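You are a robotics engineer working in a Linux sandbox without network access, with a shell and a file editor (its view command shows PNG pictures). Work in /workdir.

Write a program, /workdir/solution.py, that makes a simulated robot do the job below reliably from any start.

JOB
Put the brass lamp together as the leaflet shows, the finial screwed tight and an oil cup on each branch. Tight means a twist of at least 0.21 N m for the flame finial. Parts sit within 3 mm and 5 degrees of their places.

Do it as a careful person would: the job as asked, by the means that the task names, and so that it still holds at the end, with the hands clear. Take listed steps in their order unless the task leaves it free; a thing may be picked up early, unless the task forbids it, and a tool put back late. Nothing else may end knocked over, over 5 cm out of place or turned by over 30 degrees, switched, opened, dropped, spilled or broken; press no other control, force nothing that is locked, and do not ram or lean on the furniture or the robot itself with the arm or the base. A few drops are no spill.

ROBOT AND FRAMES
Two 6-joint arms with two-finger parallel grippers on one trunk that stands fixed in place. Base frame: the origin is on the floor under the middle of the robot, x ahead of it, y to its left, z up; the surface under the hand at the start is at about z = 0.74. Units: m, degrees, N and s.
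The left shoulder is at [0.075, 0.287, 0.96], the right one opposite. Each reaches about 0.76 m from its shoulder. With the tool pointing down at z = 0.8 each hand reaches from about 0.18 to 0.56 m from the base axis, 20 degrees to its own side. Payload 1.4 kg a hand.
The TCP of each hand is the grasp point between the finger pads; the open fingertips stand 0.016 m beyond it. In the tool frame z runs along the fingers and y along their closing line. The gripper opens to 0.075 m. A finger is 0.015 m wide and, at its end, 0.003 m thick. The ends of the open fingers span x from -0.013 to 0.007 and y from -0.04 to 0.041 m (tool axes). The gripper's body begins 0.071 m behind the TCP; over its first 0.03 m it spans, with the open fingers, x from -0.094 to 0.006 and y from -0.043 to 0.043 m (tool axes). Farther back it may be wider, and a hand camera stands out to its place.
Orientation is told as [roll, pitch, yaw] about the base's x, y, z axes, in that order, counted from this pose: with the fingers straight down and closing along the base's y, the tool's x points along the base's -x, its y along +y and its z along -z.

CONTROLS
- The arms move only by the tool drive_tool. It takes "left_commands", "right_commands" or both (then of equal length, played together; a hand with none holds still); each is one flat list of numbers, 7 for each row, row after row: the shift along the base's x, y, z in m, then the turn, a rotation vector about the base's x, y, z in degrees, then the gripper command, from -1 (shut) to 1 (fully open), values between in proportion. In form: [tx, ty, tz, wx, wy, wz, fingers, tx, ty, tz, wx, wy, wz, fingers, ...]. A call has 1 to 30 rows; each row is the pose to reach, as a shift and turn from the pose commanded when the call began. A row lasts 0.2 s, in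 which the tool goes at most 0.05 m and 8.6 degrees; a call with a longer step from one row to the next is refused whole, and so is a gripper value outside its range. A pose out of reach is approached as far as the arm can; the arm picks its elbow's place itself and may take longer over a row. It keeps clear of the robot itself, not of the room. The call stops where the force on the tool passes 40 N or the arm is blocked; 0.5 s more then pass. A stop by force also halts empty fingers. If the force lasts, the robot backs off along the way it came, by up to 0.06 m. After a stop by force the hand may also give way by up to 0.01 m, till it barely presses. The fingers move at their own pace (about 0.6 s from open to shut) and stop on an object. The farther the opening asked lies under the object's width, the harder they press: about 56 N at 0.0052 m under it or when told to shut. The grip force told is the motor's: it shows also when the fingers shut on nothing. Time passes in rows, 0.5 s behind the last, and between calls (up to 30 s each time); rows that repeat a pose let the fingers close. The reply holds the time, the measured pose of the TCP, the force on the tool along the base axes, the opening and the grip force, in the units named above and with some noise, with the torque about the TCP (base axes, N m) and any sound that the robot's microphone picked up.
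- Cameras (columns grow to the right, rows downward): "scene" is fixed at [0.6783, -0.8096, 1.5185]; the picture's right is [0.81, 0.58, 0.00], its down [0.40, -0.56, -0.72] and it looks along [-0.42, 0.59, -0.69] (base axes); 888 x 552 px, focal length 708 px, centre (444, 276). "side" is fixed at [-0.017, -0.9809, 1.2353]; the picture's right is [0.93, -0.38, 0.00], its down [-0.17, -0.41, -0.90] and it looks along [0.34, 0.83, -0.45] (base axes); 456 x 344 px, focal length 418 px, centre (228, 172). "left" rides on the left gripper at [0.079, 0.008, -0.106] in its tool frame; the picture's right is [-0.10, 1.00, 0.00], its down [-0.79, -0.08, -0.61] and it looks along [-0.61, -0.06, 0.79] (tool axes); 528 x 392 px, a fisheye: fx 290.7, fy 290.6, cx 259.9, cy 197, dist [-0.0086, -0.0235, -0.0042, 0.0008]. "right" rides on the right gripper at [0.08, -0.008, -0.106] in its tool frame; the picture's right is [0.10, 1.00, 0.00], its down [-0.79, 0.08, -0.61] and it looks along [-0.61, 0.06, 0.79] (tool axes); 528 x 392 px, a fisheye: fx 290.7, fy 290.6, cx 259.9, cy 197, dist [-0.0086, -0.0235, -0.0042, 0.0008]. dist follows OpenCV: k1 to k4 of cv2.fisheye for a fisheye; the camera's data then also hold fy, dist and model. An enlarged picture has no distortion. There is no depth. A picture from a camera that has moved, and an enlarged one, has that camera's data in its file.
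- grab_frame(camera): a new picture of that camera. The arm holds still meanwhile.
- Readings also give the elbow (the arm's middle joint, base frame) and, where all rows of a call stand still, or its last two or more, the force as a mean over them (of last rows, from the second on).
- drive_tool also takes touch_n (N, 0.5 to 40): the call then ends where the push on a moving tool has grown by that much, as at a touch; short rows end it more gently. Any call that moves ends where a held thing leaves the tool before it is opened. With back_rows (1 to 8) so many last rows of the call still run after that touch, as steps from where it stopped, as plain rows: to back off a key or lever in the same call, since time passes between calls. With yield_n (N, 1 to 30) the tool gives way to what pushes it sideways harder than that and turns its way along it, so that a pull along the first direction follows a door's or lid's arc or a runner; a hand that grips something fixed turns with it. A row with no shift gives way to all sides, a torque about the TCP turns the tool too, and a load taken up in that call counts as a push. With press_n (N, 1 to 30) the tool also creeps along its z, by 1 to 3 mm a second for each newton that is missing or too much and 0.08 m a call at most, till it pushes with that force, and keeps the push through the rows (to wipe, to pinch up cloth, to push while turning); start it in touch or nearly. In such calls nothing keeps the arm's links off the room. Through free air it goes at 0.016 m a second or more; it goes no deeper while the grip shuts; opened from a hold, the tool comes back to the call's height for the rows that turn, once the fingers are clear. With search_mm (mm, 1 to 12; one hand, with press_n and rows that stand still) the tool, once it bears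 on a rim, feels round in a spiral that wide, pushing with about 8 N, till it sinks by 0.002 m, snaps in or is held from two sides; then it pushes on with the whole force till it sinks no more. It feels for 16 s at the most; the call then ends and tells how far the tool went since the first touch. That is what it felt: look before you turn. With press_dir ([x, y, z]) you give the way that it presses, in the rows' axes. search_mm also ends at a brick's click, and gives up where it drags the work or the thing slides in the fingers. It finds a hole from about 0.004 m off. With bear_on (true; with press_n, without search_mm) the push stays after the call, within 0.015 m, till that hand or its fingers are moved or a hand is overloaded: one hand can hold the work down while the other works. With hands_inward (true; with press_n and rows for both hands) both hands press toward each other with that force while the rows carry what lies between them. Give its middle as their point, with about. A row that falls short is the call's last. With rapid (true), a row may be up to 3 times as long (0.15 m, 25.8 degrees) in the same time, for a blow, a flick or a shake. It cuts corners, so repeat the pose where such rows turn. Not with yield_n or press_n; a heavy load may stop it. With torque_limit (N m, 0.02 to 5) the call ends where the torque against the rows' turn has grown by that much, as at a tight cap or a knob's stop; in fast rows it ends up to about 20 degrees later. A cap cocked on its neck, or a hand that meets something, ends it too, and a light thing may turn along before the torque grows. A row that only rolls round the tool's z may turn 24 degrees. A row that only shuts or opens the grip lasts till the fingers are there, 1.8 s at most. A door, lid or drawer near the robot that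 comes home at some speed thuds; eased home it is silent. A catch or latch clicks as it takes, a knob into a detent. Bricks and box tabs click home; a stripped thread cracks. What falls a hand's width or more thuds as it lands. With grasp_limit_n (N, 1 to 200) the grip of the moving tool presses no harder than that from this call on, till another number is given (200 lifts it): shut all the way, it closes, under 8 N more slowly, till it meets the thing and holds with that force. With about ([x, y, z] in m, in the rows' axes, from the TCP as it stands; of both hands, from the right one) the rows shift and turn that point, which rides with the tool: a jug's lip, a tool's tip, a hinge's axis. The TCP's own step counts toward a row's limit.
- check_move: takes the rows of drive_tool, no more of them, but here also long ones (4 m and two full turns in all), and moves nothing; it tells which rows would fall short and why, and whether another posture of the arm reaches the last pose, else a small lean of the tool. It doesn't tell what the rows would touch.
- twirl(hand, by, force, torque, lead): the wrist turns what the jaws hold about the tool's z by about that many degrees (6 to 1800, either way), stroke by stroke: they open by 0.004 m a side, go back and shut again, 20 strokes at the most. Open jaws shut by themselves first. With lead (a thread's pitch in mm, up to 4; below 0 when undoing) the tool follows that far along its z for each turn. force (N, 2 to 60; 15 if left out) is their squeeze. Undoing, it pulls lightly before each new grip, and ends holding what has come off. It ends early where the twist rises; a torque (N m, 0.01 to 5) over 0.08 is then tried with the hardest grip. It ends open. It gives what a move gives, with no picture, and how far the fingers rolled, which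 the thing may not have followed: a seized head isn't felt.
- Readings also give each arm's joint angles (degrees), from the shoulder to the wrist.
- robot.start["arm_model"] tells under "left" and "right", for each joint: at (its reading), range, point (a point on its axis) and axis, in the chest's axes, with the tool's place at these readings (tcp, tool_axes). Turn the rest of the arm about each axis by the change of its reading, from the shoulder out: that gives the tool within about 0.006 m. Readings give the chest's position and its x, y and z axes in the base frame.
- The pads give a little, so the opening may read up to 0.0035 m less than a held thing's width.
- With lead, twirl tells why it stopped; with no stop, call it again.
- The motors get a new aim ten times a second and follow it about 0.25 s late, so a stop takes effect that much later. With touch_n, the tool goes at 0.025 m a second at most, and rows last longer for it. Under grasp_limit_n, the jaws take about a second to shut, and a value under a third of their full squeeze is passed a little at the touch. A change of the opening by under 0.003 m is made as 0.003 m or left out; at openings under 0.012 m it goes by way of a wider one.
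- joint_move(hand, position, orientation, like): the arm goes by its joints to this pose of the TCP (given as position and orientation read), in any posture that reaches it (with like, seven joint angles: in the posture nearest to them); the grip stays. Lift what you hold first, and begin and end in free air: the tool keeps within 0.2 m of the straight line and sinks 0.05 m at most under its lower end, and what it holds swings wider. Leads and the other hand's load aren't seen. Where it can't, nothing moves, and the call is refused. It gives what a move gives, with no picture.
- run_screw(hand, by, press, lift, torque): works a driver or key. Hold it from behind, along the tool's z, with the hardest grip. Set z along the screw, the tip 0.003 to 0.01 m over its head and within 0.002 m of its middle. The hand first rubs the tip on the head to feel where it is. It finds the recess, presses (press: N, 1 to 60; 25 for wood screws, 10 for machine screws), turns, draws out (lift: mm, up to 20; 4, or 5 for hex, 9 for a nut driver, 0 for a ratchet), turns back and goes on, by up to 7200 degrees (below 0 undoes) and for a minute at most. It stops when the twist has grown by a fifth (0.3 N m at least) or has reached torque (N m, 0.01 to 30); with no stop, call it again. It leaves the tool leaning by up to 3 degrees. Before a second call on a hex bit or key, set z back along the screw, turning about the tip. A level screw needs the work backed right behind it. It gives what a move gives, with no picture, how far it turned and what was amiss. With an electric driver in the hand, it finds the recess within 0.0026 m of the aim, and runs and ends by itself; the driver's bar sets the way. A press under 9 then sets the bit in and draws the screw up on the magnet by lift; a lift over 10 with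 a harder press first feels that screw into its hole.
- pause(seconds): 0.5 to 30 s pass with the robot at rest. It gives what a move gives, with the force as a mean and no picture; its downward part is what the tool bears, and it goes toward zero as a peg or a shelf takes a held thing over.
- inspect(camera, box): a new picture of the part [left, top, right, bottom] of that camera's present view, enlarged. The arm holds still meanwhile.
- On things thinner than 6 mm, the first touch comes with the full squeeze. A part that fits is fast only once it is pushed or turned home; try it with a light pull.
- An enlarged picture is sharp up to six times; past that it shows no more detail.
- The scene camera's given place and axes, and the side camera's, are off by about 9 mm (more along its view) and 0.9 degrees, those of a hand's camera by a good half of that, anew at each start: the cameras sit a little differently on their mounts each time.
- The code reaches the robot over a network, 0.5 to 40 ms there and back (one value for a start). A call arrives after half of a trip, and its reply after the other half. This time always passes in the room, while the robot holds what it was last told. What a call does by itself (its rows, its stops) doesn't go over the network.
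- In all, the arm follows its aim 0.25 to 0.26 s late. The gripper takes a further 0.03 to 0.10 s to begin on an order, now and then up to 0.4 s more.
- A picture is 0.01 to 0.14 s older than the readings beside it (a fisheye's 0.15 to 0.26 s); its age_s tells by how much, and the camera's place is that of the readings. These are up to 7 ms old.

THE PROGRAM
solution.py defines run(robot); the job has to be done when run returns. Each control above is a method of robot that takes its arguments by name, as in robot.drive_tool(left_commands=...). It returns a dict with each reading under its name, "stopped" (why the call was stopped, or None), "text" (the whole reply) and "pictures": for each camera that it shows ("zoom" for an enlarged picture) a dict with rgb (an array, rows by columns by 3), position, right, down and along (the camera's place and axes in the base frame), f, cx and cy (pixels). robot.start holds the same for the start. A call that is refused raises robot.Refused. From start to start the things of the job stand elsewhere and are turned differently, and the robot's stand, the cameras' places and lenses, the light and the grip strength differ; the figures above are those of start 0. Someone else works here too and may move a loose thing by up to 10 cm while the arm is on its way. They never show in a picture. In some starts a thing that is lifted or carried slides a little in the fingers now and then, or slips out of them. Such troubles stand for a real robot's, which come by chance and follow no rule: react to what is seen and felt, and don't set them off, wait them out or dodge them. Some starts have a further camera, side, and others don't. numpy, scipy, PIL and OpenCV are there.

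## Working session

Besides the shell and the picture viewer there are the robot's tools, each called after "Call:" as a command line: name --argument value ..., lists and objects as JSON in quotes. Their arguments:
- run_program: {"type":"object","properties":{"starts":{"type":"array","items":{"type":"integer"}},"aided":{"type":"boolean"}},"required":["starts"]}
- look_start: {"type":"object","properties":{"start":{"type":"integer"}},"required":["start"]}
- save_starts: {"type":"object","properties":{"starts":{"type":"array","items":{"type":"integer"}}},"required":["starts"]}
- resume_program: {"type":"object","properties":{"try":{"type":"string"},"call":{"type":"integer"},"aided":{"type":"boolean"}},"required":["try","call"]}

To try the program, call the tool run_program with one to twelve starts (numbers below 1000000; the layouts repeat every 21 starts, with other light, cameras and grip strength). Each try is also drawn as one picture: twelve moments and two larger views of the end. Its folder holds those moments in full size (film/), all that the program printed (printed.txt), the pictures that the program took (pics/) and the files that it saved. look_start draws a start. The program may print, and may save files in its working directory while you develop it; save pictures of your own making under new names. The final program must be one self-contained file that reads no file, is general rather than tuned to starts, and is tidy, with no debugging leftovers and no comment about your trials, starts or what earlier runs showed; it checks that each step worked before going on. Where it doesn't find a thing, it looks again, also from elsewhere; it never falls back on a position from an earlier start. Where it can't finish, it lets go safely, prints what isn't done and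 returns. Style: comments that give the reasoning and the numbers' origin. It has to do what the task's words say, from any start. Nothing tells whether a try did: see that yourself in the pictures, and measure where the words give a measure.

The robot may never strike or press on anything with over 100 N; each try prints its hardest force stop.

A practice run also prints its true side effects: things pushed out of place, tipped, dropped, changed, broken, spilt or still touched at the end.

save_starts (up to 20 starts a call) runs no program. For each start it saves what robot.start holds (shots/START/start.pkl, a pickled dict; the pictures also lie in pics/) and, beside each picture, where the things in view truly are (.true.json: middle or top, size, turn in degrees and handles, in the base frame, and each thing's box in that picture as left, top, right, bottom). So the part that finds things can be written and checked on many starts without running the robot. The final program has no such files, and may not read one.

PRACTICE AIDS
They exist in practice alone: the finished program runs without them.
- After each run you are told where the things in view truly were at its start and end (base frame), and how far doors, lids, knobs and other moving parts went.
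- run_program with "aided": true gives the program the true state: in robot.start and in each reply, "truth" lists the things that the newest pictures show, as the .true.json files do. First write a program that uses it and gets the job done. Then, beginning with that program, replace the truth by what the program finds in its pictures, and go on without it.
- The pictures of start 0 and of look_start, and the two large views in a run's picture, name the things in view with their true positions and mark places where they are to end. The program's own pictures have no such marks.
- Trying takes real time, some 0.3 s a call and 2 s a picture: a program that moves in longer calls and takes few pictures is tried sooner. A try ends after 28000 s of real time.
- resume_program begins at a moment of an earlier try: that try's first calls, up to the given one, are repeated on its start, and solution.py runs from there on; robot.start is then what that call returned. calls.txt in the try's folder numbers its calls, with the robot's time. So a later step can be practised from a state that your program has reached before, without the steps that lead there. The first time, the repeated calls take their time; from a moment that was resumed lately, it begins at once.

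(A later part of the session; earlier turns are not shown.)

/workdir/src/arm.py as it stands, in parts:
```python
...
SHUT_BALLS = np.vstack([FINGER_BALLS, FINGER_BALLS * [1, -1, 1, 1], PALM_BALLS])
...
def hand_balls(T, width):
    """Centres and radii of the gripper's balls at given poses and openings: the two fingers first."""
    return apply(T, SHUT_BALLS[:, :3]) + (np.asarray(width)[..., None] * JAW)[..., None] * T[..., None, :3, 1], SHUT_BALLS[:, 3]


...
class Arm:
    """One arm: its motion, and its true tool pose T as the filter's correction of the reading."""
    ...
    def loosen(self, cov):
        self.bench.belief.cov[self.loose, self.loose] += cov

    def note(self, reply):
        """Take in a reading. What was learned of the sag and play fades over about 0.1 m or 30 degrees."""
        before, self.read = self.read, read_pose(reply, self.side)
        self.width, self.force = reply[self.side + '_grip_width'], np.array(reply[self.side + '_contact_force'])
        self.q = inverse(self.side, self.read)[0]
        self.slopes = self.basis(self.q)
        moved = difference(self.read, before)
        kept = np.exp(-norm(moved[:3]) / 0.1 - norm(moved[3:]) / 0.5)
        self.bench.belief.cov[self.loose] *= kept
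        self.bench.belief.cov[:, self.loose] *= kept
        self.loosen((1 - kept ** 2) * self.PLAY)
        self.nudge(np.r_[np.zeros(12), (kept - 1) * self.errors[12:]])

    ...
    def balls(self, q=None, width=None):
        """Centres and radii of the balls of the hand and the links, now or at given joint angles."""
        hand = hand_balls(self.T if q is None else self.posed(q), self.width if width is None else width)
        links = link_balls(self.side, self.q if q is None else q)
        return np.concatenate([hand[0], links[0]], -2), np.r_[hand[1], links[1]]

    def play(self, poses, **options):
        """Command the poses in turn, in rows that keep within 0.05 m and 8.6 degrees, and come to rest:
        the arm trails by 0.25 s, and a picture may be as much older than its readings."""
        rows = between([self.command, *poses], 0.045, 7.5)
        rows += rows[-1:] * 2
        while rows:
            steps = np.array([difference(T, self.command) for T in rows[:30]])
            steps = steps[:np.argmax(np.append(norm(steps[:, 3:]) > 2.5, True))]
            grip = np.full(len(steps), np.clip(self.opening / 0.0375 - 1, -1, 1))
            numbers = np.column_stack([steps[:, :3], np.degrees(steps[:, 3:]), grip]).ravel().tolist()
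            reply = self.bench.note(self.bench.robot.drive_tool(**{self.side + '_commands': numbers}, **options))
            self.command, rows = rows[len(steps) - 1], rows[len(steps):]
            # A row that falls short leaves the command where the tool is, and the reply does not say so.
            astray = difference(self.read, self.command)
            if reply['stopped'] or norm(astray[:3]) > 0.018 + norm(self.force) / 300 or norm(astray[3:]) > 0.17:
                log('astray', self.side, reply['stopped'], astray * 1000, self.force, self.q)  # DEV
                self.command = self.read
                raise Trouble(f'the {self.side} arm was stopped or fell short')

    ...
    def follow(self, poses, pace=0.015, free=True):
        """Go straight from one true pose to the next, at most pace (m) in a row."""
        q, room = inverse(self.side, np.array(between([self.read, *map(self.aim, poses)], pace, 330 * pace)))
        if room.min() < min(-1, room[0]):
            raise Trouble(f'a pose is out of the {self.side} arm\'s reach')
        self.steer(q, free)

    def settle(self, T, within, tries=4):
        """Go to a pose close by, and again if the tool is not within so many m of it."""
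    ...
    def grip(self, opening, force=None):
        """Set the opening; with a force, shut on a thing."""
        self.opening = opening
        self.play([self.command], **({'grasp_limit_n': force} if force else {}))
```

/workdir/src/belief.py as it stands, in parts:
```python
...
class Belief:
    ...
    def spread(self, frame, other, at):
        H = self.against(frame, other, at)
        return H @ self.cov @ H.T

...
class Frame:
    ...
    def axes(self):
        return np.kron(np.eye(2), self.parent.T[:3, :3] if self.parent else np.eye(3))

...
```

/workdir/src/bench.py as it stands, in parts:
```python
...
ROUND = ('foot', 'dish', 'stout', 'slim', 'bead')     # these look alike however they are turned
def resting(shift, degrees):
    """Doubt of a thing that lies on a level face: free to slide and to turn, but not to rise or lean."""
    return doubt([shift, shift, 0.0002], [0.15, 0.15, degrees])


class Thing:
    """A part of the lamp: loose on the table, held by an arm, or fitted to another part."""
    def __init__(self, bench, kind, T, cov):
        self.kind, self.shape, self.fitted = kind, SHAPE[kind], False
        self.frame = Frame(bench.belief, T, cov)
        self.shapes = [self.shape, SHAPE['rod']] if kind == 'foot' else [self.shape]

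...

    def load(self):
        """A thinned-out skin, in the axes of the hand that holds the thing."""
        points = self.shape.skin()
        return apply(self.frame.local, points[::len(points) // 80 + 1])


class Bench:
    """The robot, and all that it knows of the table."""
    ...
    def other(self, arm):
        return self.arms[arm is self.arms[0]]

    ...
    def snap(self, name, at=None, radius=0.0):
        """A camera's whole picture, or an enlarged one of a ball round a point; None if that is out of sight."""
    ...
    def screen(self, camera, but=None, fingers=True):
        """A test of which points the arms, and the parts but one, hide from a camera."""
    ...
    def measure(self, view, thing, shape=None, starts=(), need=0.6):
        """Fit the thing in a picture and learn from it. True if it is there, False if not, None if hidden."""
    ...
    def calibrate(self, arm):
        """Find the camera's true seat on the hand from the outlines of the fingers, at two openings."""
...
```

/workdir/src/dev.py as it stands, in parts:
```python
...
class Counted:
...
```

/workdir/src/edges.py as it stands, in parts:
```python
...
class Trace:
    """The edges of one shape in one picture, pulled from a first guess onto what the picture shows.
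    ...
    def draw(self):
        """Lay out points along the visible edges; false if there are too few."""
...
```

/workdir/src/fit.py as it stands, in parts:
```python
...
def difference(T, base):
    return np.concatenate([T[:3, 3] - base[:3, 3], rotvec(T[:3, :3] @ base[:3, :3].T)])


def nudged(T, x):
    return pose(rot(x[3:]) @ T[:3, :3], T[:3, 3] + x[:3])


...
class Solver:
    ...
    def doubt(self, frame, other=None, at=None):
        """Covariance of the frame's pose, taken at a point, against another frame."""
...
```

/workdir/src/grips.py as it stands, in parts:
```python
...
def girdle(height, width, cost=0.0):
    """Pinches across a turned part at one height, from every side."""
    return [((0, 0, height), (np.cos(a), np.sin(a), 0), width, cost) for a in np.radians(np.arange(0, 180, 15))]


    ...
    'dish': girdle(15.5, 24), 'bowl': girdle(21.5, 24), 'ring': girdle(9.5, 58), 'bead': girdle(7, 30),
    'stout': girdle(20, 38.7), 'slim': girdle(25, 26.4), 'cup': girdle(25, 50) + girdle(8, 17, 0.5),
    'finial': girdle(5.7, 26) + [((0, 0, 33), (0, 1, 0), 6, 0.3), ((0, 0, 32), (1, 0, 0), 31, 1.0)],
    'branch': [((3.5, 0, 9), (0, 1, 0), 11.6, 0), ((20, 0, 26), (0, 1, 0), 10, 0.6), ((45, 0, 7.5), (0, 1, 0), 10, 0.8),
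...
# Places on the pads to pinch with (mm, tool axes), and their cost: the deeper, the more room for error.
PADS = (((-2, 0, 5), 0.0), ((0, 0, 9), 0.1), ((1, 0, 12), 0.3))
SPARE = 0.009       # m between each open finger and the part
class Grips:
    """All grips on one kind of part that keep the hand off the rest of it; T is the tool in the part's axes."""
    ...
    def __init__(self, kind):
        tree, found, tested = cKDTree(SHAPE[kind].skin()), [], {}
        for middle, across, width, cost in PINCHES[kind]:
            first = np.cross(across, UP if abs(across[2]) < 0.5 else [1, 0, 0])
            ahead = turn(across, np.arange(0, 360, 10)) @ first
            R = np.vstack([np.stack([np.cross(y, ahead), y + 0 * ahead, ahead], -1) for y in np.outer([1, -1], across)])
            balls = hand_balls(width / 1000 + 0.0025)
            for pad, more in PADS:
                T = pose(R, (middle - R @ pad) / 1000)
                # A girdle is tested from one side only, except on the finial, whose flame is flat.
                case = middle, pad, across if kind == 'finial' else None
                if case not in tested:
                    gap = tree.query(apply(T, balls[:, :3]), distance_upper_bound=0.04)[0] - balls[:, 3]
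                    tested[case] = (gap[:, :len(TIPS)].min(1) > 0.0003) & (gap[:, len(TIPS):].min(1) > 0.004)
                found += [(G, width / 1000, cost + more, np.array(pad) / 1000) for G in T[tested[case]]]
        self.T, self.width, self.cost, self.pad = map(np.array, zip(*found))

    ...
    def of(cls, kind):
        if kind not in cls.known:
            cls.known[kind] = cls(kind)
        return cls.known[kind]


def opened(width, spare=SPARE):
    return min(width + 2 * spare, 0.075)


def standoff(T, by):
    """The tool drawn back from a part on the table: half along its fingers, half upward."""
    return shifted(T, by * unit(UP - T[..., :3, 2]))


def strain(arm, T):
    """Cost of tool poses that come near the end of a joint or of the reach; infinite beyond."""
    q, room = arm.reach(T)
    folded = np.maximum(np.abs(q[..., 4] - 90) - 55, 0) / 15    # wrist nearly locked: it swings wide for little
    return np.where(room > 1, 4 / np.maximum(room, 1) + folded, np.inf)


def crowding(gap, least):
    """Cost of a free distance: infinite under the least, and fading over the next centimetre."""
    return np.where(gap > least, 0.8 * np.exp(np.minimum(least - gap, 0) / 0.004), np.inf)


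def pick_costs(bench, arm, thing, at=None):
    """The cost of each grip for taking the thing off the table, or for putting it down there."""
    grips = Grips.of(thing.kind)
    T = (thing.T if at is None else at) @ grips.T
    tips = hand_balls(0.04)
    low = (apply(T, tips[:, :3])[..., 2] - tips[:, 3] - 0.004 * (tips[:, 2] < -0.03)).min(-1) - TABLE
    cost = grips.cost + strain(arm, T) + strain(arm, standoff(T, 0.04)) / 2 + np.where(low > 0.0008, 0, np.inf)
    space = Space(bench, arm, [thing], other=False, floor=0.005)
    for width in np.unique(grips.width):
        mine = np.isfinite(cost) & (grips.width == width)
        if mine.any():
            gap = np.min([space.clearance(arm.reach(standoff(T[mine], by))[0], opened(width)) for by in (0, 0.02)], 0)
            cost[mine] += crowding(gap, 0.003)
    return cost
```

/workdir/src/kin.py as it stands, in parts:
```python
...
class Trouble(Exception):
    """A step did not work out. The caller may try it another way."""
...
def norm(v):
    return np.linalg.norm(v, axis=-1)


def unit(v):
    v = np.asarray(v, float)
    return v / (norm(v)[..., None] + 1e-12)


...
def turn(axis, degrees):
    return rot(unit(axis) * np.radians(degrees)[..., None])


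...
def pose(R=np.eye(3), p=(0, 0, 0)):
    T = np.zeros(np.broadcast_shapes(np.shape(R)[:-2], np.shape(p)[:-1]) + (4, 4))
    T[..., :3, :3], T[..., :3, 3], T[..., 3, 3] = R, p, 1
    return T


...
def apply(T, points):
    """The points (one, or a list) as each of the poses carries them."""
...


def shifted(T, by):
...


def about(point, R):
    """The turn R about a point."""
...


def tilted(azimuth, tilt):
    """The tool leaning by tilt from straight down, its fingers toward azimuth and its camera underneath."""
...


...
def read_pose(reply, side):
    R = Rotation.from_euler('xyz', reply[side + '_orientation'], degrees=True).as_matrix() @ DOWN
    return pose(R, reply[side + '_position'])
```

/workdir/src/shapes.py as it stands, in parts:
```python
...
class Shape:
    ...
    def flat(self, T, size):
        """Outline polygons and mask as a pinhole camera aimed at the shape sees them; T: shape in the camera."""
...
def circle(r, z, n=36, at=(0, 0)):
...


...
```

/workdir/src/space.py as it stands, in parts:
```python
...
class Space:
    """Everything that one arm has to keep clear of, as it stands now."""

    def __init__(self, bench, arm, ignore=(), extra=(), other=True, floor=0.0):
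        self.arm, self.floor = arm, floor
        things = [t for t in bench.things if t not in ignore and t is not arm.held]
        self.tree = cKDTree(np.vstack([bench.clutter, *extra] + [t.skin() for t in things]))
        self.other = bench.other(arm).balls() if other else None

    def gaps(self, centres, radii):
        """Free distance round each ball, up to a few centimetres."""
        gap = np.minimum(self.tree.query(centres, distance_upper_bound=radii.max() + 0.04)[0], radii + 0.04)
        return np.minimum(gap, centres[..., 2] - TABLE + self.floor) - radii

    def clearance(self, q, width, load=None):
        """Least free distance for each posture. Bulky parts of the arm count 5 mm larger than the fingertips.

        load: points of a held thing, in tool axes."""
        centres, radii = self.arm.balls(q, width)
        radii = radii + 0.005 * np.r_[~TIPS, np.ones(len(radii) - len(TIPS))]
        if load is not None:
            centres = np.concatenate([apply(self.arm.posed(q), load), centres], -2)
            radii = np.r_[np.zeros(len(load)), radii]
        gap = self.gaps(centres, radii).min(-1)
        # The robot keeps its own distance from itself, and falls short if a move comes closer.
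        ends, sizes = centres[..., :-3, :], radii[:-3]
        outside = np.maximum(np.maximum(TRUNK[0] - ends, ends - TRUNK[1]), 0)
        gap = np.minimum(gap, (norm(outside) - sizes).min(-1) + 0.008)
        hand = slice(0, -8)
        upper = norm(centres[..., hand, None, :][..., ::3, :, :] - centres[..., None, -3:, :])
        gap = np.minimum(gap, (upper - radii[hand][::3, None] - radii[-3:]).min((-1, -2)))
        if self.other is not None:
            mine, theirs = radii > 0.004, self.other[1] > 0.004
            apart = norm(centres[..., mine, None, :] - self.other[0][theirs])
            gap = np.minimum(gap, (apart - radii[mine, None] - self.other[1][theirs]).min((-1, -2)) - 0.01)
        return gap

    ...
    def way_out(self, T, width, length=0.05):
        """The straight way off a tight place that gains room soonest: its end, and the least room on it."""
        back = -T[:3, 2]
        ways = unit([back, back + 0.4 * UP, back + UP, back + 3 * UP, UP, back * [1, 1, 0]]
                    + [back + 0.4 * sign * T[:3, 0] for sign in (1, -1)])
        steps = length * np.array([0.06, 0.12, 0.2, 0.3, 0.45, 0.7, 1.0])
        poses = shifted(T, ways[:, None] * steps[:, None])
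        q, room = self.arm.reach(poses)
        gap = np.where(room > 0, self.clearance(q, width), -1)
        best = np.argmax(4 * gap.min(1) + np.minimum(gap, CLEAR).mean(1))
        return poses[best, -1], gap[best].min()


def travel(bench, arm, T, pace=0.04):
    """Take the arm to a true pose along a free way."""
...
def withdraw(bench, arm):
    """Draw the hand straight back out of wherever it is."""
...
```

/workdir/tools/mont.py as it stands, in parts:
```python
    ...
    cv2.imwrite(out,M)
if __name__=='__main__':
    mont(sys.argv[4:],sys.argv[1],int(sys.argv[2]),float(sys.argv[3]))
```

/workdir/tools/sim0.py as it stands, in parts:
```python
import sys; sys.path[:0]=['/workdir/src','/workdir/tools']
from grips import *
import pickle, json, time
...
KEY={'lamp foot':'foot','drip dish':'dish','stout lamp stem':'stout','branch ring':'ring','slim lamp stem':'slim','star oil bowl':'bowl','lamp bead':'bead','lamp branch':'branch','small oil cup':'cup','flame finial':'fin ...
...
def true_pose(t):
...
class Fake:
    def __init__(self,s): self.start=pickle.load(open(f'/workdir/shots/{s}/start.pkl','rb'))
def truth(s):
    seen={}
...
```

```bash
cd /workdir; python - <<'EOF'
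p='/workdir/src/grips.py'; s=open(p).read()
s=s.replace("""'cup': girdle(25, 50) + girdle(8, 17, 0.5),""","""
    'cup': [((1.7 * x, 1.7 * y, 27), (x, y, 0), 46.6, 0) for x, y, _ in circle(1, 0, 5)],""").replace("girdle(25, 26.4), \n","girdle(25, 26.4),\n")
s=s.replace("PADS = (((-2, 0, 5), 0.0), ((0, 0, 9), 0.1), ((1, 0, 12), 0.3))","PADS = (((-2, 0, 4), 0.0), ((0, 0, 8), 0.1), ((0.5, 0, 10.3), 0.2), ((1, 0, 12), 0.4))")
s=s.replace("""            balls = hand_balls(width / 1000 + 0.0025)
""","").replace("""                    gap = tree.query(apply(T, balls[:, :3]), distance_upper_bound=0.04)[0] - balls[:, 3]
""","""                    centres, radii = hand_balls(T, width / 1000 + 0.0025)
                    gap = tree.query(centres, distance_upper_bound=0.04)[0] - radii
""").replace("return min(width + 2 * spare, 0.075)","return np.minimum(width + 2 * spare, 0.075)")
s=s[:s.index('def pick_costs')].rstrip()+'\n'
open(p,'w').write(s)
EOF
cat > src/plan.py <<'EOF'
from grips import *


# --- Choosing arm, grip and seat -----------------------------------------------------------------------------

ROD = 0.219         # height of the rod's tip
# Height at which each part sits on the rod: the foot's neck, then the parts' own heights added up.
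LEVELS = {'dish': 0.0405, 'stout': 0.0605, 'ring': 0.1005, 'slim': 0.1185, 'bowl': 0.1685, 'bead': 0.1945,
          'finial': 0.2085}
PEGS = {'branch': 0.016, 'cup': 0.009}      # length of a branch's tenon, and of its pin


def cheapest(bound, surcharge, limit=np.inf):
    """The least bound + surcharge and its place, the slow surcharge being worked out only where it may matter."""
    best, order = (limit, None), np.argsort(bound, axis=None)
    for start in range(0, min(order.size, 2400), 40):
        batch = order[start:start + 40]
        batch = batch[bound.flat[batch] < best[0] - 0.05]
        if not len(batch):
            break
        total = bound.flat[batch] + surcharge(*np.unravel_index(batch, bound.shape))
        if total.min() < best[0]:
            best = total.min(), np.unravel_index(batch[total.argmin()], bound.shape)
    return best


class Spots:
    """Poses on the table, to take a thing from or to put it down at."""

    def __init__(self, poses, extra=0.0):
        self.poses, self.extra = poses, extra

    def bound(self, arm, T, pad):
        cost = strain(arm, T)
        near = np.isfinite(cost)
        centres, radii = hand_balls(T[near], 0.04)
        low = (centres[..., 2] - radii - 0.004 * (SHUT_BALLS[:, 2] < -0.03)).min(-1) - TABLE
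        cost[near] += strain(arm, standoff(T[near], 0.04)) / 2 + np.where(low > 0.0008, 0, np.inf)
        return cost + self.extra

    def surcharge(self, space, T, pad, width):
        q = space.arm.reach(np.array([T, standoff(T, 0.02)]))[0]
        return crowding(space.clearance(q, opened(width), floor=0.005).min(0), 0.003)


class Seats:
    """Poses on the lamp that a part may go to, straight down from depth above; each on its holder."""

    def __init__(self, kind, holders, places, extra=0.0):
        self.kind, self.holders, self.places, self.extra = kind, holders, np.array(places), extra
        self.depth = PEGS[kind] if kind in PEGS else ROD - LEVELS[kind]

    @property
    def poses(self):
        return np.array([holder.T for holder in self.holders]) @ self.places

    def swing(self, T, pad):
        """Degrees by which the hand has to swing down round its pinch, lest the rod's tip meet the palm.

        The palm begins 0.056 m behind the pinch; from 66 degrees on, the rod passes in front of it."""
        over = TABLE + ROD + 0.006 - (T[..., 2, 3] + (T[..., 2, :3] * pad).sum(-1))
        need = np.minimum(np.degrees(np.arccos(0.056 / np.maximum(over, 0.056))), 66)
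        return np.maximum(need - np.degrees(np.arctan2(-T[..., 2, 0], -T[..., 2, 2])), 0) * (need > 0) * (self.kind in LEVELS)

    def bound(self, arm, T, pad):
        swing = self.swing(T, pad)
        top, low = shifted(T, (self.depth + 0.02) * UP), strain(arm, swung(T, pad, swing))
        # A part that is let go on the rod before it is down slides the rest of the way: possible, but rough.
        low = np.where(swing > 0, np.minimum(low, 3) + np.maximum(swing - 16, 0) / 20, low)
        return (strain(arm, top) + low) * 0.7 + self.extra

    def surcharge(self, space, T, pad, width):
        top, low = shifted(T, self.depth * UP), swung(T, pad, self.swing(T, pad))
        gap = space.clearance(space.arm.reach(np.array([top, low]))[0], opened(width, 0.003))
        slides = self.swing(T, pad) > 0
        return crowding(gap[0], 0.001) + np.minimum(crowding(gap[1], 0.001), np.where(slides, 2, np.inf))


def swung(T, pad, degrees):
    """The tool swung round the pinch, its camera's side going down."""
    R = turn([0, -1, 0], degrees)
    return T @ pose(R, pad - (R @ pad[..., None])[..., 0])


class Way:
    """The cheapest way to bring a thing from a pose on the table to one of the goal's poses."""

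    def __init__(self, bench, thing, goal, start=None, limit=np.inf):
        self.cost, self.arm = limit, None
        grips, table = Grips.of(thing.kind), Spots(thing.T if start is None else start)
        for arm in bench.arms:
            picks = table.poses @ grips.T
            first = grips.cost + table.bound(arm, picks, None) + thing.failed(arm, grips.T)
            usable = np.flatnonzero(np.isfinite(first))
            T, pads, widths = goal.poses @ grips.T[usable, None], grips.pad[usable], grips.width[usable]
            bound = first[usable, None] + goal.bound(arm, T, pads[:, None])
            space, crowd = Space(bench, arm, [thing], other=False), np.full(len(usable), np.nan)

            def surcharge(i, j):
                new = np.unique(i[np.isnan(crowd[i])])
                crowd[new] = table.surcharge(space, picks[usable[new]], None, widths[new])
                total, free = crowd[i], np.isfinite(crowd[i])
                total[free] += goal.surcharge(space, T[i, j][free], pads[i][free], widths[i][free])
                return total

            cost, place = cheapest(bound, surcharge, self.cost)
            if place:
                self.cost, self.arm, self.grip, self.seat = cost, arm, usable[place[0]], place[1]


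def best_seat(bench, arm, goal):
    """The goal's cheapest pose for what the arm holds, as it truly sits in the fingers."""
    T, space = goal.poses @ inv(arm.held.frame.local), Space(bench, arm, other=False)
    place = cheapest(goal.bound(arm, T, arm.pad), lambda j: goal.surcharge(space, T[j], arm.pad, arm.width))[1]
    if not place:
        raise Trouble(f'the {arm.held.kind} cannot be placed as it is held')
    return place[0]
EOF
cat > src/moves.py <<'EOF'
from plan import *


# --- Looking -------------------------------------------------------------------------------------------------

def park(bench, arm):
    """Take the arm high up and out to its own side."""
    s = -MIRROR[arm.side]
    home = pose(tilted(35 * s, 25), [0.29, 0.47 * s, 1.02])
    if norm(difference(arm.T, home)[:3]) > 0.03:
        travel(bench, arm, home)


def glance(bench, camera, thing, starts=()):
    """Measure a thing in an enlarged picture: true if it is there, false if not, None if it is out of sight."""
    reach = 3 * np.sqrt(np.trace(bench.belief.spread(thing.frame, bench.cameras[camera], thing.centre)[:3, :3]))
    return bench.measure(bench.snap(camera, thing.centre, thing.shape.radius + 0.008 + reach), thing, starts=starts)


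def feature(holder):
    """What of the holder tells where a part goes on."""
    return SHAPE['tip'] if holder.kind == 'foot' else holder.shape


def watch(bench, worker, poses, at, subjects):
    """Put the other hand where its camera sees the things at a point from the side, clear of the worker's poses."""
    arm = bench.other(worker)
    azimuth, dip, distance = (a.ravel() for a in np.meshgrid(np.arange(-180, 180, 12), (5, 20, 35, 50),
                                                             (0.22, 0.27, 0.33, 0.42)))
    # The point is put 14 degrees off the fingers' direction: well above the fingertips in the picture.
    R, sight = tilted(azimuth, 76 - dip), tilted(azimuth, 90 - dip)[..., 2]
    T = pose(R, at - sight * distance[:, None] - R @ arm.camera.local[:3, 3])
    theirs = unit((at - worker.camera.T[:3, 3]) * [1, 1, 0])
    bound = strain(arm, T) + 2 * (unit(sight * [1, 1, 0]) @ theirs) ** 2 + 5 * distance + np.abs(dip - 28) / 60
    space = Space(bench, arm)
    centres, radii = worker.balls(worker.reach(np.array(poses))[0])
    space.other = np.vstack([space.other[0], *centres]), np.r_[space.other[1], np.tile(radii, len(poses))]
    screens = [bench.screen(arm.camera, thing) for thing, _ in subjects]

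    def surcharge(batch):
        cost = np.where(space.clearance(arm.reach(T[batch])[0], arm.width) > 0.022, 0, np.inf)
        for k in np.flatnonzero(cost == 0):
            for (thing, shape), hidden in zip(subjects, screens):
                trace = Trace(arm.lens, T[batch[k]] @ arm.camera.local, shape, thing.T, None, hidden)
                cost[k] += 2.5 * (1 - trace.draw() * trace.share) ** 2
        return cost

    place = cheapest(bound, surcharge)[1]
    if place:
        log('watch', azimuth[place], dip[place], distance[place])  # DEV
        travel(bench, arm, T[place])


# --- Taking a part and putting it down -----------------------------------------------------------------------

def swivels(arm):
    """The held thing's pose if it had swung round the pinch."""
    return [about(apply(arm.T, arm.pad), turn(arm.T[:3, 1], d)) @ arm.held.T for d in (-10, 10)]


def take(bench, arm, thing, k):
    """Take the thing off the table with its grip number k, and measure how it sits in the fingers."""
    grips = Grips.of(thing.kind)
    G, width, pad = grips.T[k], grips.width[k], grips.pad[k]
    park(bench, bench.other(arm))
    arm.grip(opened(width))
    travel(bench, arm, standoff(thing.T @ G, 0.05))
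    for by, within in ((0.012, 0.003), (0.0, 0.001)):
        thing.frame.loosen(resting(0.0005, 0 if thing.kind in ROUND else 0.5))
        if not glance(bench, arm.side, thing):
            thing.lost = True
            raise Trouble(f'the {thing.kind} is not where it was')
        arm.settle(standoff(thing.T @ G, by), within, 3)
    log('before close', difference(arm.T, thing.T @ G) * 1000)  # DEV
    DEV.width = width  # DEV
    arm.grip(0.0, 200)
    log('closed', arm.width * 1000, width * 1000)  # DEV
    off = apply(inv(arm.T), apply(thing.T @ G, pad))[1]
    thing.frame.put(shifted(thing.T, -off * arm.T[:3, 1]), doubt([0.0015, 0.0006, 0.0015], [2, 4, 2], arm.T[:3, :3]), arm)
    arm.held, arm.pad = thing, pad
    arm.follow([shifted(arm.T, 0.012 * UP), standoff(shifted(arm.T, 0.012 * UP), 0.04)], 0.01)
    if not glance(bench, arm.side, thing, swivels(arm)):
        raise Trouble(f'the {thing.kind} is not in the fingers as it should be')
    log('in hand', arm.width * 1000, difference(thing.frame.local, inv(G)) * [1e3, 1e3, 1e3, 57, 57, 57])  # DEV


def let_go(bench, arm, spare=SPARE):
    """Open the fingers as far as there is room, and draw them away."""
    space = Space(bench, arm)
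    widths = opened(arm.width, np.linspace(spare, 0.003, 4))
    gap = space.clearance(np.tile(arm.q, (4, 1)), widths, floor=0.005)
    arm.held = None
    arm.grip(widths[np.argmax(np.minimum(gap, 0.002))])
    withdraw(bench, arm)


def put_down(bench, arm, spot):
    """Set the held thing down at a pose on the table."""
    thing = arm.held
    park(bench, bench.other(arm))
    travel(bench, arm, shifted(spot, 0.04 * UP) @ inv(thing.frame.local))
    thing.frame.loosen(SLIDING)
    glance(bench, arm.side, thing, swivels(arm))
    arm.follow([shifted(spot, 0.008 * UP) @ inv(thing.frame.local)])
    arm.follow([shifted(spot, -0.003 * UP) @ inv(thing.frame.local)], 0.003, free=False)
    thing.frame.put(spot, resting(0.003, 0 if thing.kind in ROUND else 4))
    let_go(bench, arm)
    thing.lost = not glance(bench, arm.side, thing)


# --- Fitting a part ------------------------------------------------------------------------------------------

SLIDING = doubt(0.0005, 1)      # how far a part commonly creeps in the fingers on its way


class Fitting:
    """A held part on its way down to its seat."""

    def __init__(self, bench, arm, seats):
        j = best_seat(bench, arm, seats)
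        self.bench, self.arm, self.thing, self.seats = bench, arm, arm.held, seats
        self.holder, self.place, self.depth = seats.holders[j], seats.places[j], seats.depth

    def hand(self, height):
        """The tool's pose with the part so high above its seat."""
        return self.holder.T @ shifted(self.place, height * UP) @ inv(self.thing.frame.local)

    def off(self):
        return difference(self.thing.T, self.holder.T @ self.place)

    def look(self, cameras):
        """Measure holder and part in the same pictures, where the errors of cameras and arms cancel."""
        shape = feature(self.holder)
        middles = np.array([apply(self.holder.T, shape.centre), self.thing.centre])
        radius = norm(middles[1] - middles[0]) / 2 + max(shape.radius, self.thing.shape.radius)
        seen = np.zeros(2)
        for camera in cameras:
            view = self.bench.snap(camera, middles.mean(0), radius)
            seen += [bool(self.bench.measure(view, self.holder, shape)),
                     bool(self.bench.measure(view, self.thing, starts=swivels(self.arm)))]
        if not seen.all():
            raise Trouble(f'the {self.thing.kind} and its seat are not both to be seen')
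        log('off', self.off() * [1e3, 1e3, 1e3, 57, 57, 57], 'sd', np.sqrt(np.diag(self.bench.belief.spread(self.thing.frame, self.holder.frame, self.thing.T[:3, 3]))) * [1e4, 1e4, 1e4, 570, 570, 570])  # DEV

    def approach(self):
        bench, arm = self.bench, self.arm
        travel(bench, arm, self.hand(self.depth + 0.02))
        mouth = apply(self.holder.T @ self.place, [0, 0, self.depth * (self.thing.kind != 'branch')])
        low = self.hand(0)
        watch(bench, arm, [self.hand(self.depth), swung(low, arm.pad, self.seats.swing(low, arm.pad))], mouth,
              [(self.holder, feature(self.holder)), (self.thing, self.thing.shape)])
        self.thing.frame.loosen(SLIDING)
        self.look([arm.side, bench.other(arm).side])

    def line_up(self):
        """Hold the part 3 mm over the mouth, till fresh pictures show it there."""
        for _ in range(4):
            self.arm.settle(self.hand(self.depth + 0.003), 0.0007)
            self.thing.frame.loosen(SLIDING / 9)
            self.look([self.arm.side, self.bench.other(self.arm).side])
            if norm(self.off()[:2]) < 0.0009 and self.off()[2] < self.depth + 0.005:
                break

    def sink(self, height, pace=0.002):
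        """Aim the part at a height above its seat; gives how far over that it stays."""
        self.arm.follow([self.hand(height)], pace, free=False)
        log('   sink', height * 1000, self.off() * [1e3, 1e3, 1e3, 57, 57, 57], self.arm.force)  # DEV
        return self.off()[2] - height

    def stir(self, height, radius):
        """Rub the part round in a circle while pressing it toward that height."""
        self.arm.follow([shifted(self.hand(height), p) for p in circle(radius, 0, 10)[[*range(10), 0]]], 0.01, free=False)
        return self.sink(height)

    def enter(self):
        """Get the part 7 mm into its way. Where it stays on the rim, the soft arm presses with 2 or 3 N only."""
        for _ in range(4):
            self.line_up()
            inside = self.depth - 0.007
            if self.sink(inside) < 0.003 or any(self.stir(inside, r) < 0.003 for r in (0.002, 0.0035)):
                return
            self.sink(self.depth + 0.006)
            self.thing.frame.loosen(9 * SLIDING)
        raise Trouble(f'the {self.thing.kind} does not go on')

    def lower(self):
        """Let a part down the rod, in a grip so light that the hand can swing round it and the rod can guide it."""
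        arm, low = self.arm, self.hand(0)
        swing = self.seats.swing(low, arm.pad)
        start = max(self.depth - 0.03, 0)
        path = [swung(self.hand(start), arm.pad, s) for s in np.linspace(0, swing, 4)]
        path += [swung(self.hand(h), arm.pad, swing) for h in np.linspace(start, -0.001, 20)]
        q, room = arm.reach(np.array(path))
        free = (room > 0) & (Space(self.bench, arm).clearance(q, arm.width) > 0)
        count = np.argmin(np.append(free, False))
        log('lower', swing, count)  # DEV
        if swing > 0:
            arm.grip(0.0, 8)
        if count:
            arm.follow(path[:count], 0.01, free=False)
            log('   lowered', difference(arm.T, path[count - 1]) * 1000, arm.force)  # DEV

    def press(self):
        """Push a branch or a cup home."""
        for beyond in (0.003, 0.008, 0.014):
            self.sink(-beyond)
            if self.off()[2] < 0.001:
                break
            self.stir(-beyond, 0.002)
        self.sink(-0.001)

    def release(self):
        """Let go, and see that the part sits on its seat."""
        bench, thing = self.bench, self.thing
        yaw = 0 if thing.kind in ROUND else 1 if thing.kind == 'branch' else 4
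        thing.frame.put(self.holder.T @ self.place, doubt([0.0005, 0.0005, 0.0015], [1, 1, yaw]), self.holder.frame)
        let_go(bench, self.arm)
        seen = [glance(bench, camera, thing) for camera in (self.arm.side, bench.other(self.arm).side)]
        log('seated', seen, self.off() * [1e3, 1e3, 1e3, 57, 57, 57])  # DEV
        thing.fitted = True
EOF
python - <<'EOF'
p='/workdir/src/space.py'; s=open(p).read()
s=s.replace("def __init__(self, bench, arm, ignore=(), extra=(), other=True, floor=0.0):\n        self.arm, self.floor = arm, floor","def __init__(self, bench, arm, ignore=(), other=True):\n        self.arm = arm").replace("[bench.clutter, *extra]","[bench.clutter]")
a=s.index('    def gaps('); b=s.index('    def clearance')
s=s[:a]+s[b:]
s=s.replace("def clearance(self, q, width, load=None):","def clearance(self, q, width, load=None, floor=0.0):").replace("load: points of a held thing, in tool axes.","load: points of a held thing, in tool axes. floor: how much lower the table counts.")
s=s.replace("        gap = self.gaps(centres, radii).min(-1)\n","""        small = radii < 0.02
        gap = centres[..., 2] - TABLE + floor - radii
        for mine, far in ((small, 0.035), (~small, 0.09)):
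            apart = self.tree.query(centres[..., mine, :], distance_upper_bound=far)[0]
            gap[..., mine] = np.minimum(gap[..., mine], apart - radii[mine])
        gap = gap.min(-1)
""")
s=s.replace("self.clearance(q, width), -1)","self.clearance(q, width, floor=0.003), -1)")
open(p,'w').write(s)
p='/workdir/src/bench.py'; s=open(p).read()
s=s.replace("        self.kind, self.shape, self.fitted = kind, SHAPE[kind], False\n","        self.kind, self.shape = kind, SHAPE[kind]\n        self.fitted = self.lost = False\n        self.failures = []\n")
s=s.replace('''    def load(self):''','''    def failed(self, arm, grips):
        """A cost for the grips that are like one that has failed with this arm."""
        cost = np.zeros(len(grips))
        for who, G in self.failures:
            apart = norm(grips[:, :3, :3].reshape(-1, 9) - G[:3, :3].ravel()) + norm(grips[:, :3, 3] - G[:3, 3]) / 0.03
            cost += (who is arm) * 1.2 * np.exp(-apart / 0.6)
        return cost

    def load(self):''')
open(p,'w').write(s)
EOF
cat > src/job.py <<'EOF'
from moves import *


# --- The job -------------------------------------------------------------------------------------------------

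YAWS = turn(UP, np.arange(0, 360, 15.0))
SOCKETS = turn(UP, np.arange(0, 360, 90.0))


def fitted(bench, kind):
    return [thing for thing in bench.things if thing.kind == kind and thing.fitted]


def seats_for(bench, kind):
    """The free places on the lamp for a part of this kind."""
    if kind == 'branch':
        ring = fitted(bench, 'ring')[0]
        places = [T for T in pose(SOCKETS) @ pose(p=[0.0185, 0, 0.018])
                  if all(norm(T[:2, 3] - other.frame.local[:2, 3]) > 0.01 for other in fitted(bench, kind))]
        return Seats(kind, [ring] * len(places), places)
    if kind == 'cup':
        free = [b for b in fitted(bench, 'branch') if all(c.frame.parent is not b.frame for c in fitted(bench, kind))]
        return Seats(kind, [b for b in free for _ in YAWS], np.tile(pose(YAWS, [0.06, 0, 0.0217]), (len(free), 1, 1)))
    return Seats(kind, fitted(bench, 'foot') * len(YAWS), pose(YAWS, [0, 0, LEVELS[kind]]))


def fit(bench, thing):
    seats = seats_for(bench, thing.kind)
    way = Way(bench, thing, seats)
    if not way.arm:
        raise Trouble(f'no way for the {thing.kind}')
    log('PLAN', thing.kind, way.cost, way.arm.side, way.grip, way.seat)  # DEV
    take(bench, way.arm, thing, way.grip)
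    fitting = Fitting(bench, way.arm, seats)
    fitting.approach()
    fitting.enter()
    if thing.kind in PEGS:
        fitting.press()
    else:
        fitting.lower()
    fitting.release()
EOF
cat > src/exp.py <<'EOF'
from job import *
import sys; sys.path.insert(0,'/workdir/tools')
from sim0 import true_pose, KEY
DEV.on=True
def setup(robot):
    robot=Counted(robot); b=Bench(robot)
    for t in robot.truth:
        k,T=true_pose(t); b.things.append(Thing(b,k,T,resting(.001,0 if k in ROUND else 2)+(doubt(.0005,2) if t['tilt'] else 0)))
        b.things[-1].fitted=k=='foot'
    for a in b.arms: park(b,a)
    for a in b.arms: log('calib',b.calibrate(a))
    DEV.on=False
    for name in b.cameras:
        v=b.snap(name)
        for t in sorted(b.things,key=lambda t:-t.shape.radius)[:9]: b.measure(v,t)
    DEV.on=True
    return b
def refresh(b,thing):
    r=b.robot.grab_frame(camera='scene'); L=[true_pose(t) for t in r['truth']]
    L=[T for k,T in L if k==thing.kind and all(norm(T[:3,3]-o.T[:3,3])>.01 for o in b.things if o is not thing)]
    if L: thing.frame.put(min(L,key=lambda T:norm(T[:3,3]-thing.T[:3,3])),resting(.002,0 if thing.kind in ROUND else 2))
    thing.lost=False
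def do(b,kind):
    for attempt in range(3):
        L=[t for t in b.things if t.kind==kind and not t.fitted]; s=seats_for(b,kind)
        thing=min(L,key=lambda t:Way(b,t,s).cost) if len(L)>1 else L[0]
        try: return fit(b,thing)
        except Trouble as e:
            log('TROUBLE',e)
            if any(a.held for a in b.arms): raise
            for a in b.arms: park(b,a)
            refresh(b,thing)
EOF
cat > solution.py <<'EOF'
import sys; sys.path.insert(0,'/workdir/src')
from exp import *
def run(robot):
    b=setup(robot)
    for kind in ('dish','stout','ring','slim','branch','branch','bowl','bead'): do(b,kind)
    for a in b.arms: park(b,a)
EOF
cat > tools/dry.py <<'EOF'
"""Kinematic dry run: perfect arms, no pictures."""
from sim0 import *
import job, exp, dev
from job import *
class Dry:
    Refused=RuntimeError
    def __init__(self,s):
        self.start=pickle.load(open(f'/workdir/shots/{s}/start.pkl','rb')); self.T={a:read_pose(self.start,a) for a in SIDES}; self.w={a:.075 for a in SIDES}; self.n=0
    def drive_tool(self,**kw):
        self.n+=1; DEV.calls+=1
        for a in SIDES:
            if a+'_commands' in kw:
                r=np.reshape(kw[a+'_commands'],(-1,7))[-1]; self.T[a]=nudged(self.T[a],np.r_[r[:3],np.radians(r[3:6])])
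                self.w[a]=(r[6]+1)*.0375 if r[6]>-1 else DEV.width if 'grasp_limit_n' in kw else self.w[a]
        out={'stopped':None,'text':''}
        for a in SIDES:
            out.update({a+'_position':self.T[a][:3,3],a+'_orientation':Rotation.from_matrix(self.T[a][:3,:3]@DOWN).as_euler('xyz',degrees=True),a+'_grip_width':self.w[a],a+'_contact_force':[0,0,0]})
        return out
Arm.FRICTION=np.zeros(6)
Bench.snap=lambda *a,**k:None
Bench.measure=lambda *a,**k:True
def dry(s):
    b=Bench(Dry(s))
    for t in truth(s):
        k,T=true_pose(t); b.things.append(Thing(b,k,T,doubt(.001,1))); b.things[-1].fitted=k=='foot'
    for a in b.arms: park(b,a)
    return b
def cheat(b,thing):
    s=seats_for(b,thing.kind); thing.frame.put(s.poses[0],doubt(.001,1),s.holders[0].frame); thing.fitted=True
    for a in b.arms: a.held=None
if __name__=='__main__':
    DEV.on=False
    for s in map(int,sys.argv[1:]) if sys.argv[1:] else range(21):
        b=dry(s); out=[]; t0=time.time()
        for kind in ['dish','stout','ring','slim']+['branch']*4+['bowl','bead','finial']+['cup']*4:
            L=[t for t in b.things if t.kind==kind and not t.fitted]; se=seats_for(b,kind)
            c,i=min((Way(b,t,se).cost,i) for i,t in enumerate(L))
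            try:
                if kind=='finial': raise Trouble('')
                fit(b,L[i]); out.append('%s %.1f'%(kind[:2],c))
            except Trouble as e:
                out.append('%s %.1f[%s]'%(kind[:2],c,str(e)[:11] if c<9 else '')); cheat(b,L[i])
        print(s,'%ds'%(time.time()-t0),b.robot.n,' '.join(out),flush=True)
EOF
cd tools; sed -i 's/^from grips import \*/from job import */' sim0.py; timeout 500 python dry.py 5 0 3
```

```text
5 24s 200 di 0.9 st 0.4 ri 0.9 sl 0.4 br 1.5 br 1.8 br 2.2 br inf[] bo 0.4 be 1.2 fi 1.6[] cu 0.2 cu 0.2 cu 0.7 cu 1.4
0 28s 192 di 0.9 st 0.7 ri 1.0 sl 0.4 br 1.9 br 1.9 br inf[] br inf[] bo 0.4 be 1.3 fi 1.1[] cu 0.3 cu 0.3 cu 0.3 cu 0.6
3 24s 185 di 0.9 st 0.5 ri 0.9 sl 0.4 br 1.1 br 2.0 br inf[] br inf[] bo 0.4 be 1.2 fi 3.4[] cu 0.2 cu 0.2 cu 0.4 cu 1.0
```

Call:
run_program --starts '[5,0]' --aided true

```text
start 5: the program crashed; ended at 116 s after 96 calls; force stops 0; side effects: lp foot is still touched; picture: runs/013_start5/film.png
truly, at the start (base frame, m): lamp foot middle [0.528, 0.065, 0.849], turned -97.0 degrees; drip dish middle [0.485, 0.224, 0.75], turned -100.0 degrees; stout lamp stem middle [0.345, 0.487, 0.76], turned 14.0 degrees; branch ring middle [0.317, 0.06, 0.749], turned -8.0 degrees; slim lamp stem middle [0.341, 0.228, 0.765], turned -113.0 degrees; star oil bowl middle [0.437, 0.486, 0.753], turned -176.0 degrees; lamp bead middle [0.624, 0.316, 0.747], turned -127.0 degrees; lamp branch middle [0.588, -0.31, 0.748], turned 19.0 degrees; small oil cup middle [0.463, -0.362, 0.754], turned -148.0 degrees; lamp branch middle [0.47, -0.176, 0.767], turned -10.0 degrees; small oil cup middle [0.399, 0.091, 0.754], turned 98.0 degrees; lamp branch middle [0.635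, -0.07, 0.753], turned 11.0 degrees; small oil cup middle [0.348, -0.201, 0.754], turned -109.0 degrees; lamp branch middle [0.345, -0.056, 0.748], turned 129.0 degrees; small oil cup middle [0.41, -0.084, 0.754], turned 33.0 degrees; flame finial middle [0.615, 0.206, 0.749], turned -76.0 degrees
truly, at the end (base frame, m): lamp foot middle [0.528, 0.065, 0.849], turned -97.0 degrees; drip dish middle [0.528, 0.064, 0.79], turned -101.0 degrees; stout lamp stem middle [0.528, 0.064, 0.82], turned 17.0 degrees; branch ring middle [0.317, 0.06, 0.749], turned -8.0 degrees; slim lamp stem middle [0.341, 0.228, 0.765], turned -113.0 degrees; star oil bowl middle [0.437, 0.486, 0.753], turned -176.0 degrees; lamp bead middle [0.624, 0.316, 0.747], turned -127.0 degrees; lamp branch middle [0.588, -0.31, 0.748], turned 19.0 degrees; small oil cup middle [0.463, -0.362, 0.754], turned -148.0 degrees; lamp branch middle [0.47, -0.176, 0.767], turned -10.0 degrees; small oil cup middle [0.399, 0.091, 0.754], turned 98.0 degrees; lamp branch middle [0.635, -0.07, 0.753], turned 11.0 degrees; small oil cup middle [0.348, -0.201, 0.754], turned -109.0 degrees; lamp branch middle [0.345, -0.056, 0.748], turned 129.0 degrees; small oil cup middle [0.41, -0.084, 0.754], turned 33.0 degrees; flame finial middle [0.615, 0.206, 0.749], turned -76.0 degrees
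Traceback (most recent call last):
  File "solution.py", line 5, in run
    for kind in ('dish','stout','ring','slim','branch','branch','bowl','bead'): do(b,kind)
                                                                                ~~^^^^^^^^
  File "/workdir/src/exp.py", line 27, in do
    try: return fit(b,thing)
                ~~~^^^^^^^^^
  File "/workdir/src/job.py", line 40, in fit
    fitting.lower()
    ~~~~~~~~~~~~~^^
  File "/workdir/src/moves.py", line 200, in lower
    arm.follow(path[:count], 0.01, free=False)
    ~~~~~~~~~~^^^^^^^^^^^^^^^^^^^^^^^^^^^^^^^^
  File "/workdir/src/arm.py", line 158, in follow
    self.steer(q, free)
    ~~~~~~~~~~^^^^^^^^^
  File "/workdir/src/arm.py", line 146, in steer
    self.play(forward(self.side, aims)[0])
    ~~~~~~~~~^^^^^^^^^^^^^^^^^^^^^^^^^^^^^
  File "/workdir/src/arm.py", line 138, in play
    raise Trouble(f'the {self.side} arm was stopped or fell short')
kin.Trouble: the left arm was stopped or fell short

start 0: the program crashed; ended at 95 s after 74 calls; force stops 0; side effects: lp lower is still touched; picture: runs/013_start0/film.png
truly, at the start (base frame, m): lamp foot middle [0.293, -0.113, 0.849], turned 173.0 degrees; drip dish middle [0.48, 0.073, 0.75], turned -162.0 degrees; stout lamp stem middle [0.252, 0.227, 0.76], turned -108.0 degrees; branch ring middle [0.364, 0.075, 0.749], turned 166.0 degrees; slim lamp stem middle [0.486, -0.074, 0.765], turned 49.0 degrees; star oil bowl middle [0.413, 0.248, 0.753], turned -13.0 degrees; lamp bead middle [0.301, 0.322, 0.747], turned 110.0 degrees; lamp branch middle [0.587, -0.21, 0.748], turned -106.0 degrees; small oil cup middle [0.49, -0.145, 0.754], turned -30.0 degrees; lamp branch middle [0.486, -0.243, 0.748],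 turned -54.0 degrees; small oil cup middle [0.239, -0.256, 0.754], turned 56.0 degrees; lamp branch middle [0.335, -0.224, 0.753], turned 179.0 degrees; small oil cup middle [0.29, -0.555, 0.754], turned 54.0 degrees; lamp branch middle [0.547, -0.363, 0.748], turned -45.0 degrees; small oil cup middle [0.239, -0.427, 0.754], turned -44.0 degrees; flame finial middle [0.514, 0.255, 0.749], turned 170.0 degrees
truly, at the end (base frame, m): lamp foot middle [0.293, -0.113, 0.849], turned 173.0 degrees; drip dish middle [0.293, -0.114, 0.79], turned 166.0 degrees; stout lamp stem middle [0.29, -0.114, 0.985], turned -111.0 degrees; branch ring middle [0.364, 0.075, 0.749], turned 166.0 degrees; slim lamp stem middle [0.486, -0.074, 0.765], turned 49.0 degrees; star oil bowl middle [0.413, 0.248, 0.753], turned -13.0 degrees; lamp bead middle [0.301, 0.322, 0.747], turned 110.0 degrees; lamp branch middle [0.587, -0.21, 0.748], turned -106.0 degrees; small oil cup middle [0.49, -0.145, 0.754], turned -30.0 degrees; lamp branch middle [0.486, -0.243, 0.748], turned -54.0 degrees; small oil cup middle [0.239, -0.256, 0.754], turned 56.0 degrees; lamp branch middle [0.335, -0.224, 0.753], turned 179.0 degrees; small oil cup middle [0.29, -0.555, 0.754], turned 54.0 degrees; lamp branch middle [0.547, -0.363, 0.748], turned -45.0 degrees; small oil cup middle [0.239, -0.427, 0.754], turned -44.0 degrees; flame finial middle [0.514, 0.255, 0.749], turned 170.0 degrees
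Traceback (most recent call last):
  File "solution.py", line 5, in run
    for kind in ('dish','stout','ring','slim','branch','branch','bowl','bead'): do(b,kind)
                                                                                ~~^^^^^^^^
  File "/workdir/src/exp.py", line 27, in do
    try: return fit(b,thing)
                ~~~^^^^^^^^^
  File "/workdir/src/job.py", line 35, in fit
    fitting.approach()
    ~~~~~~~~~~~~~~~~^^
  File "/workdir/src/moves.py", line 150, in approach
    watch(bench, arm, [self.hand(self.depth), swung(low, arm.pad, self.seats.swing(low, arm.pad))], mouth,
    ~~~~~^^^^^^^^^^^^^^^^^^^^^^^^^^^^^^^^^^^^^^^^^^^^^^^^^^^^^^^^^^^^^^^^^^^^^^^^^^^^^^^^^^^^^^^^^^^^^^^^^
  File "/workdir/src/moves.py", line 51, in watch
    travel(bench, arm, T[place])
    ~~~~~~^^^^^^^^^^^^^^^^^^^^^^
  File "/workdir/src/space.py", line 114, in travel
    arm.steer(q[rows + [-1]])
    ~~~~~~~~~^^^^^^^^^^^^^^^^
  File "/workdir/src/arm.py", line 146, in steer
    self.play(forward(self.side, aims)[0])
    ~~~~~~~~~^^^^^^^^^^^^^^^^^^^^^^^^^^^^^
  File "/workdir/src/arm.py", line 138, in play
    raise Trouble(f'the {self.side} arm was stopped or fell short')
kin.Trouble: the right arm was stopped or fell short
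```

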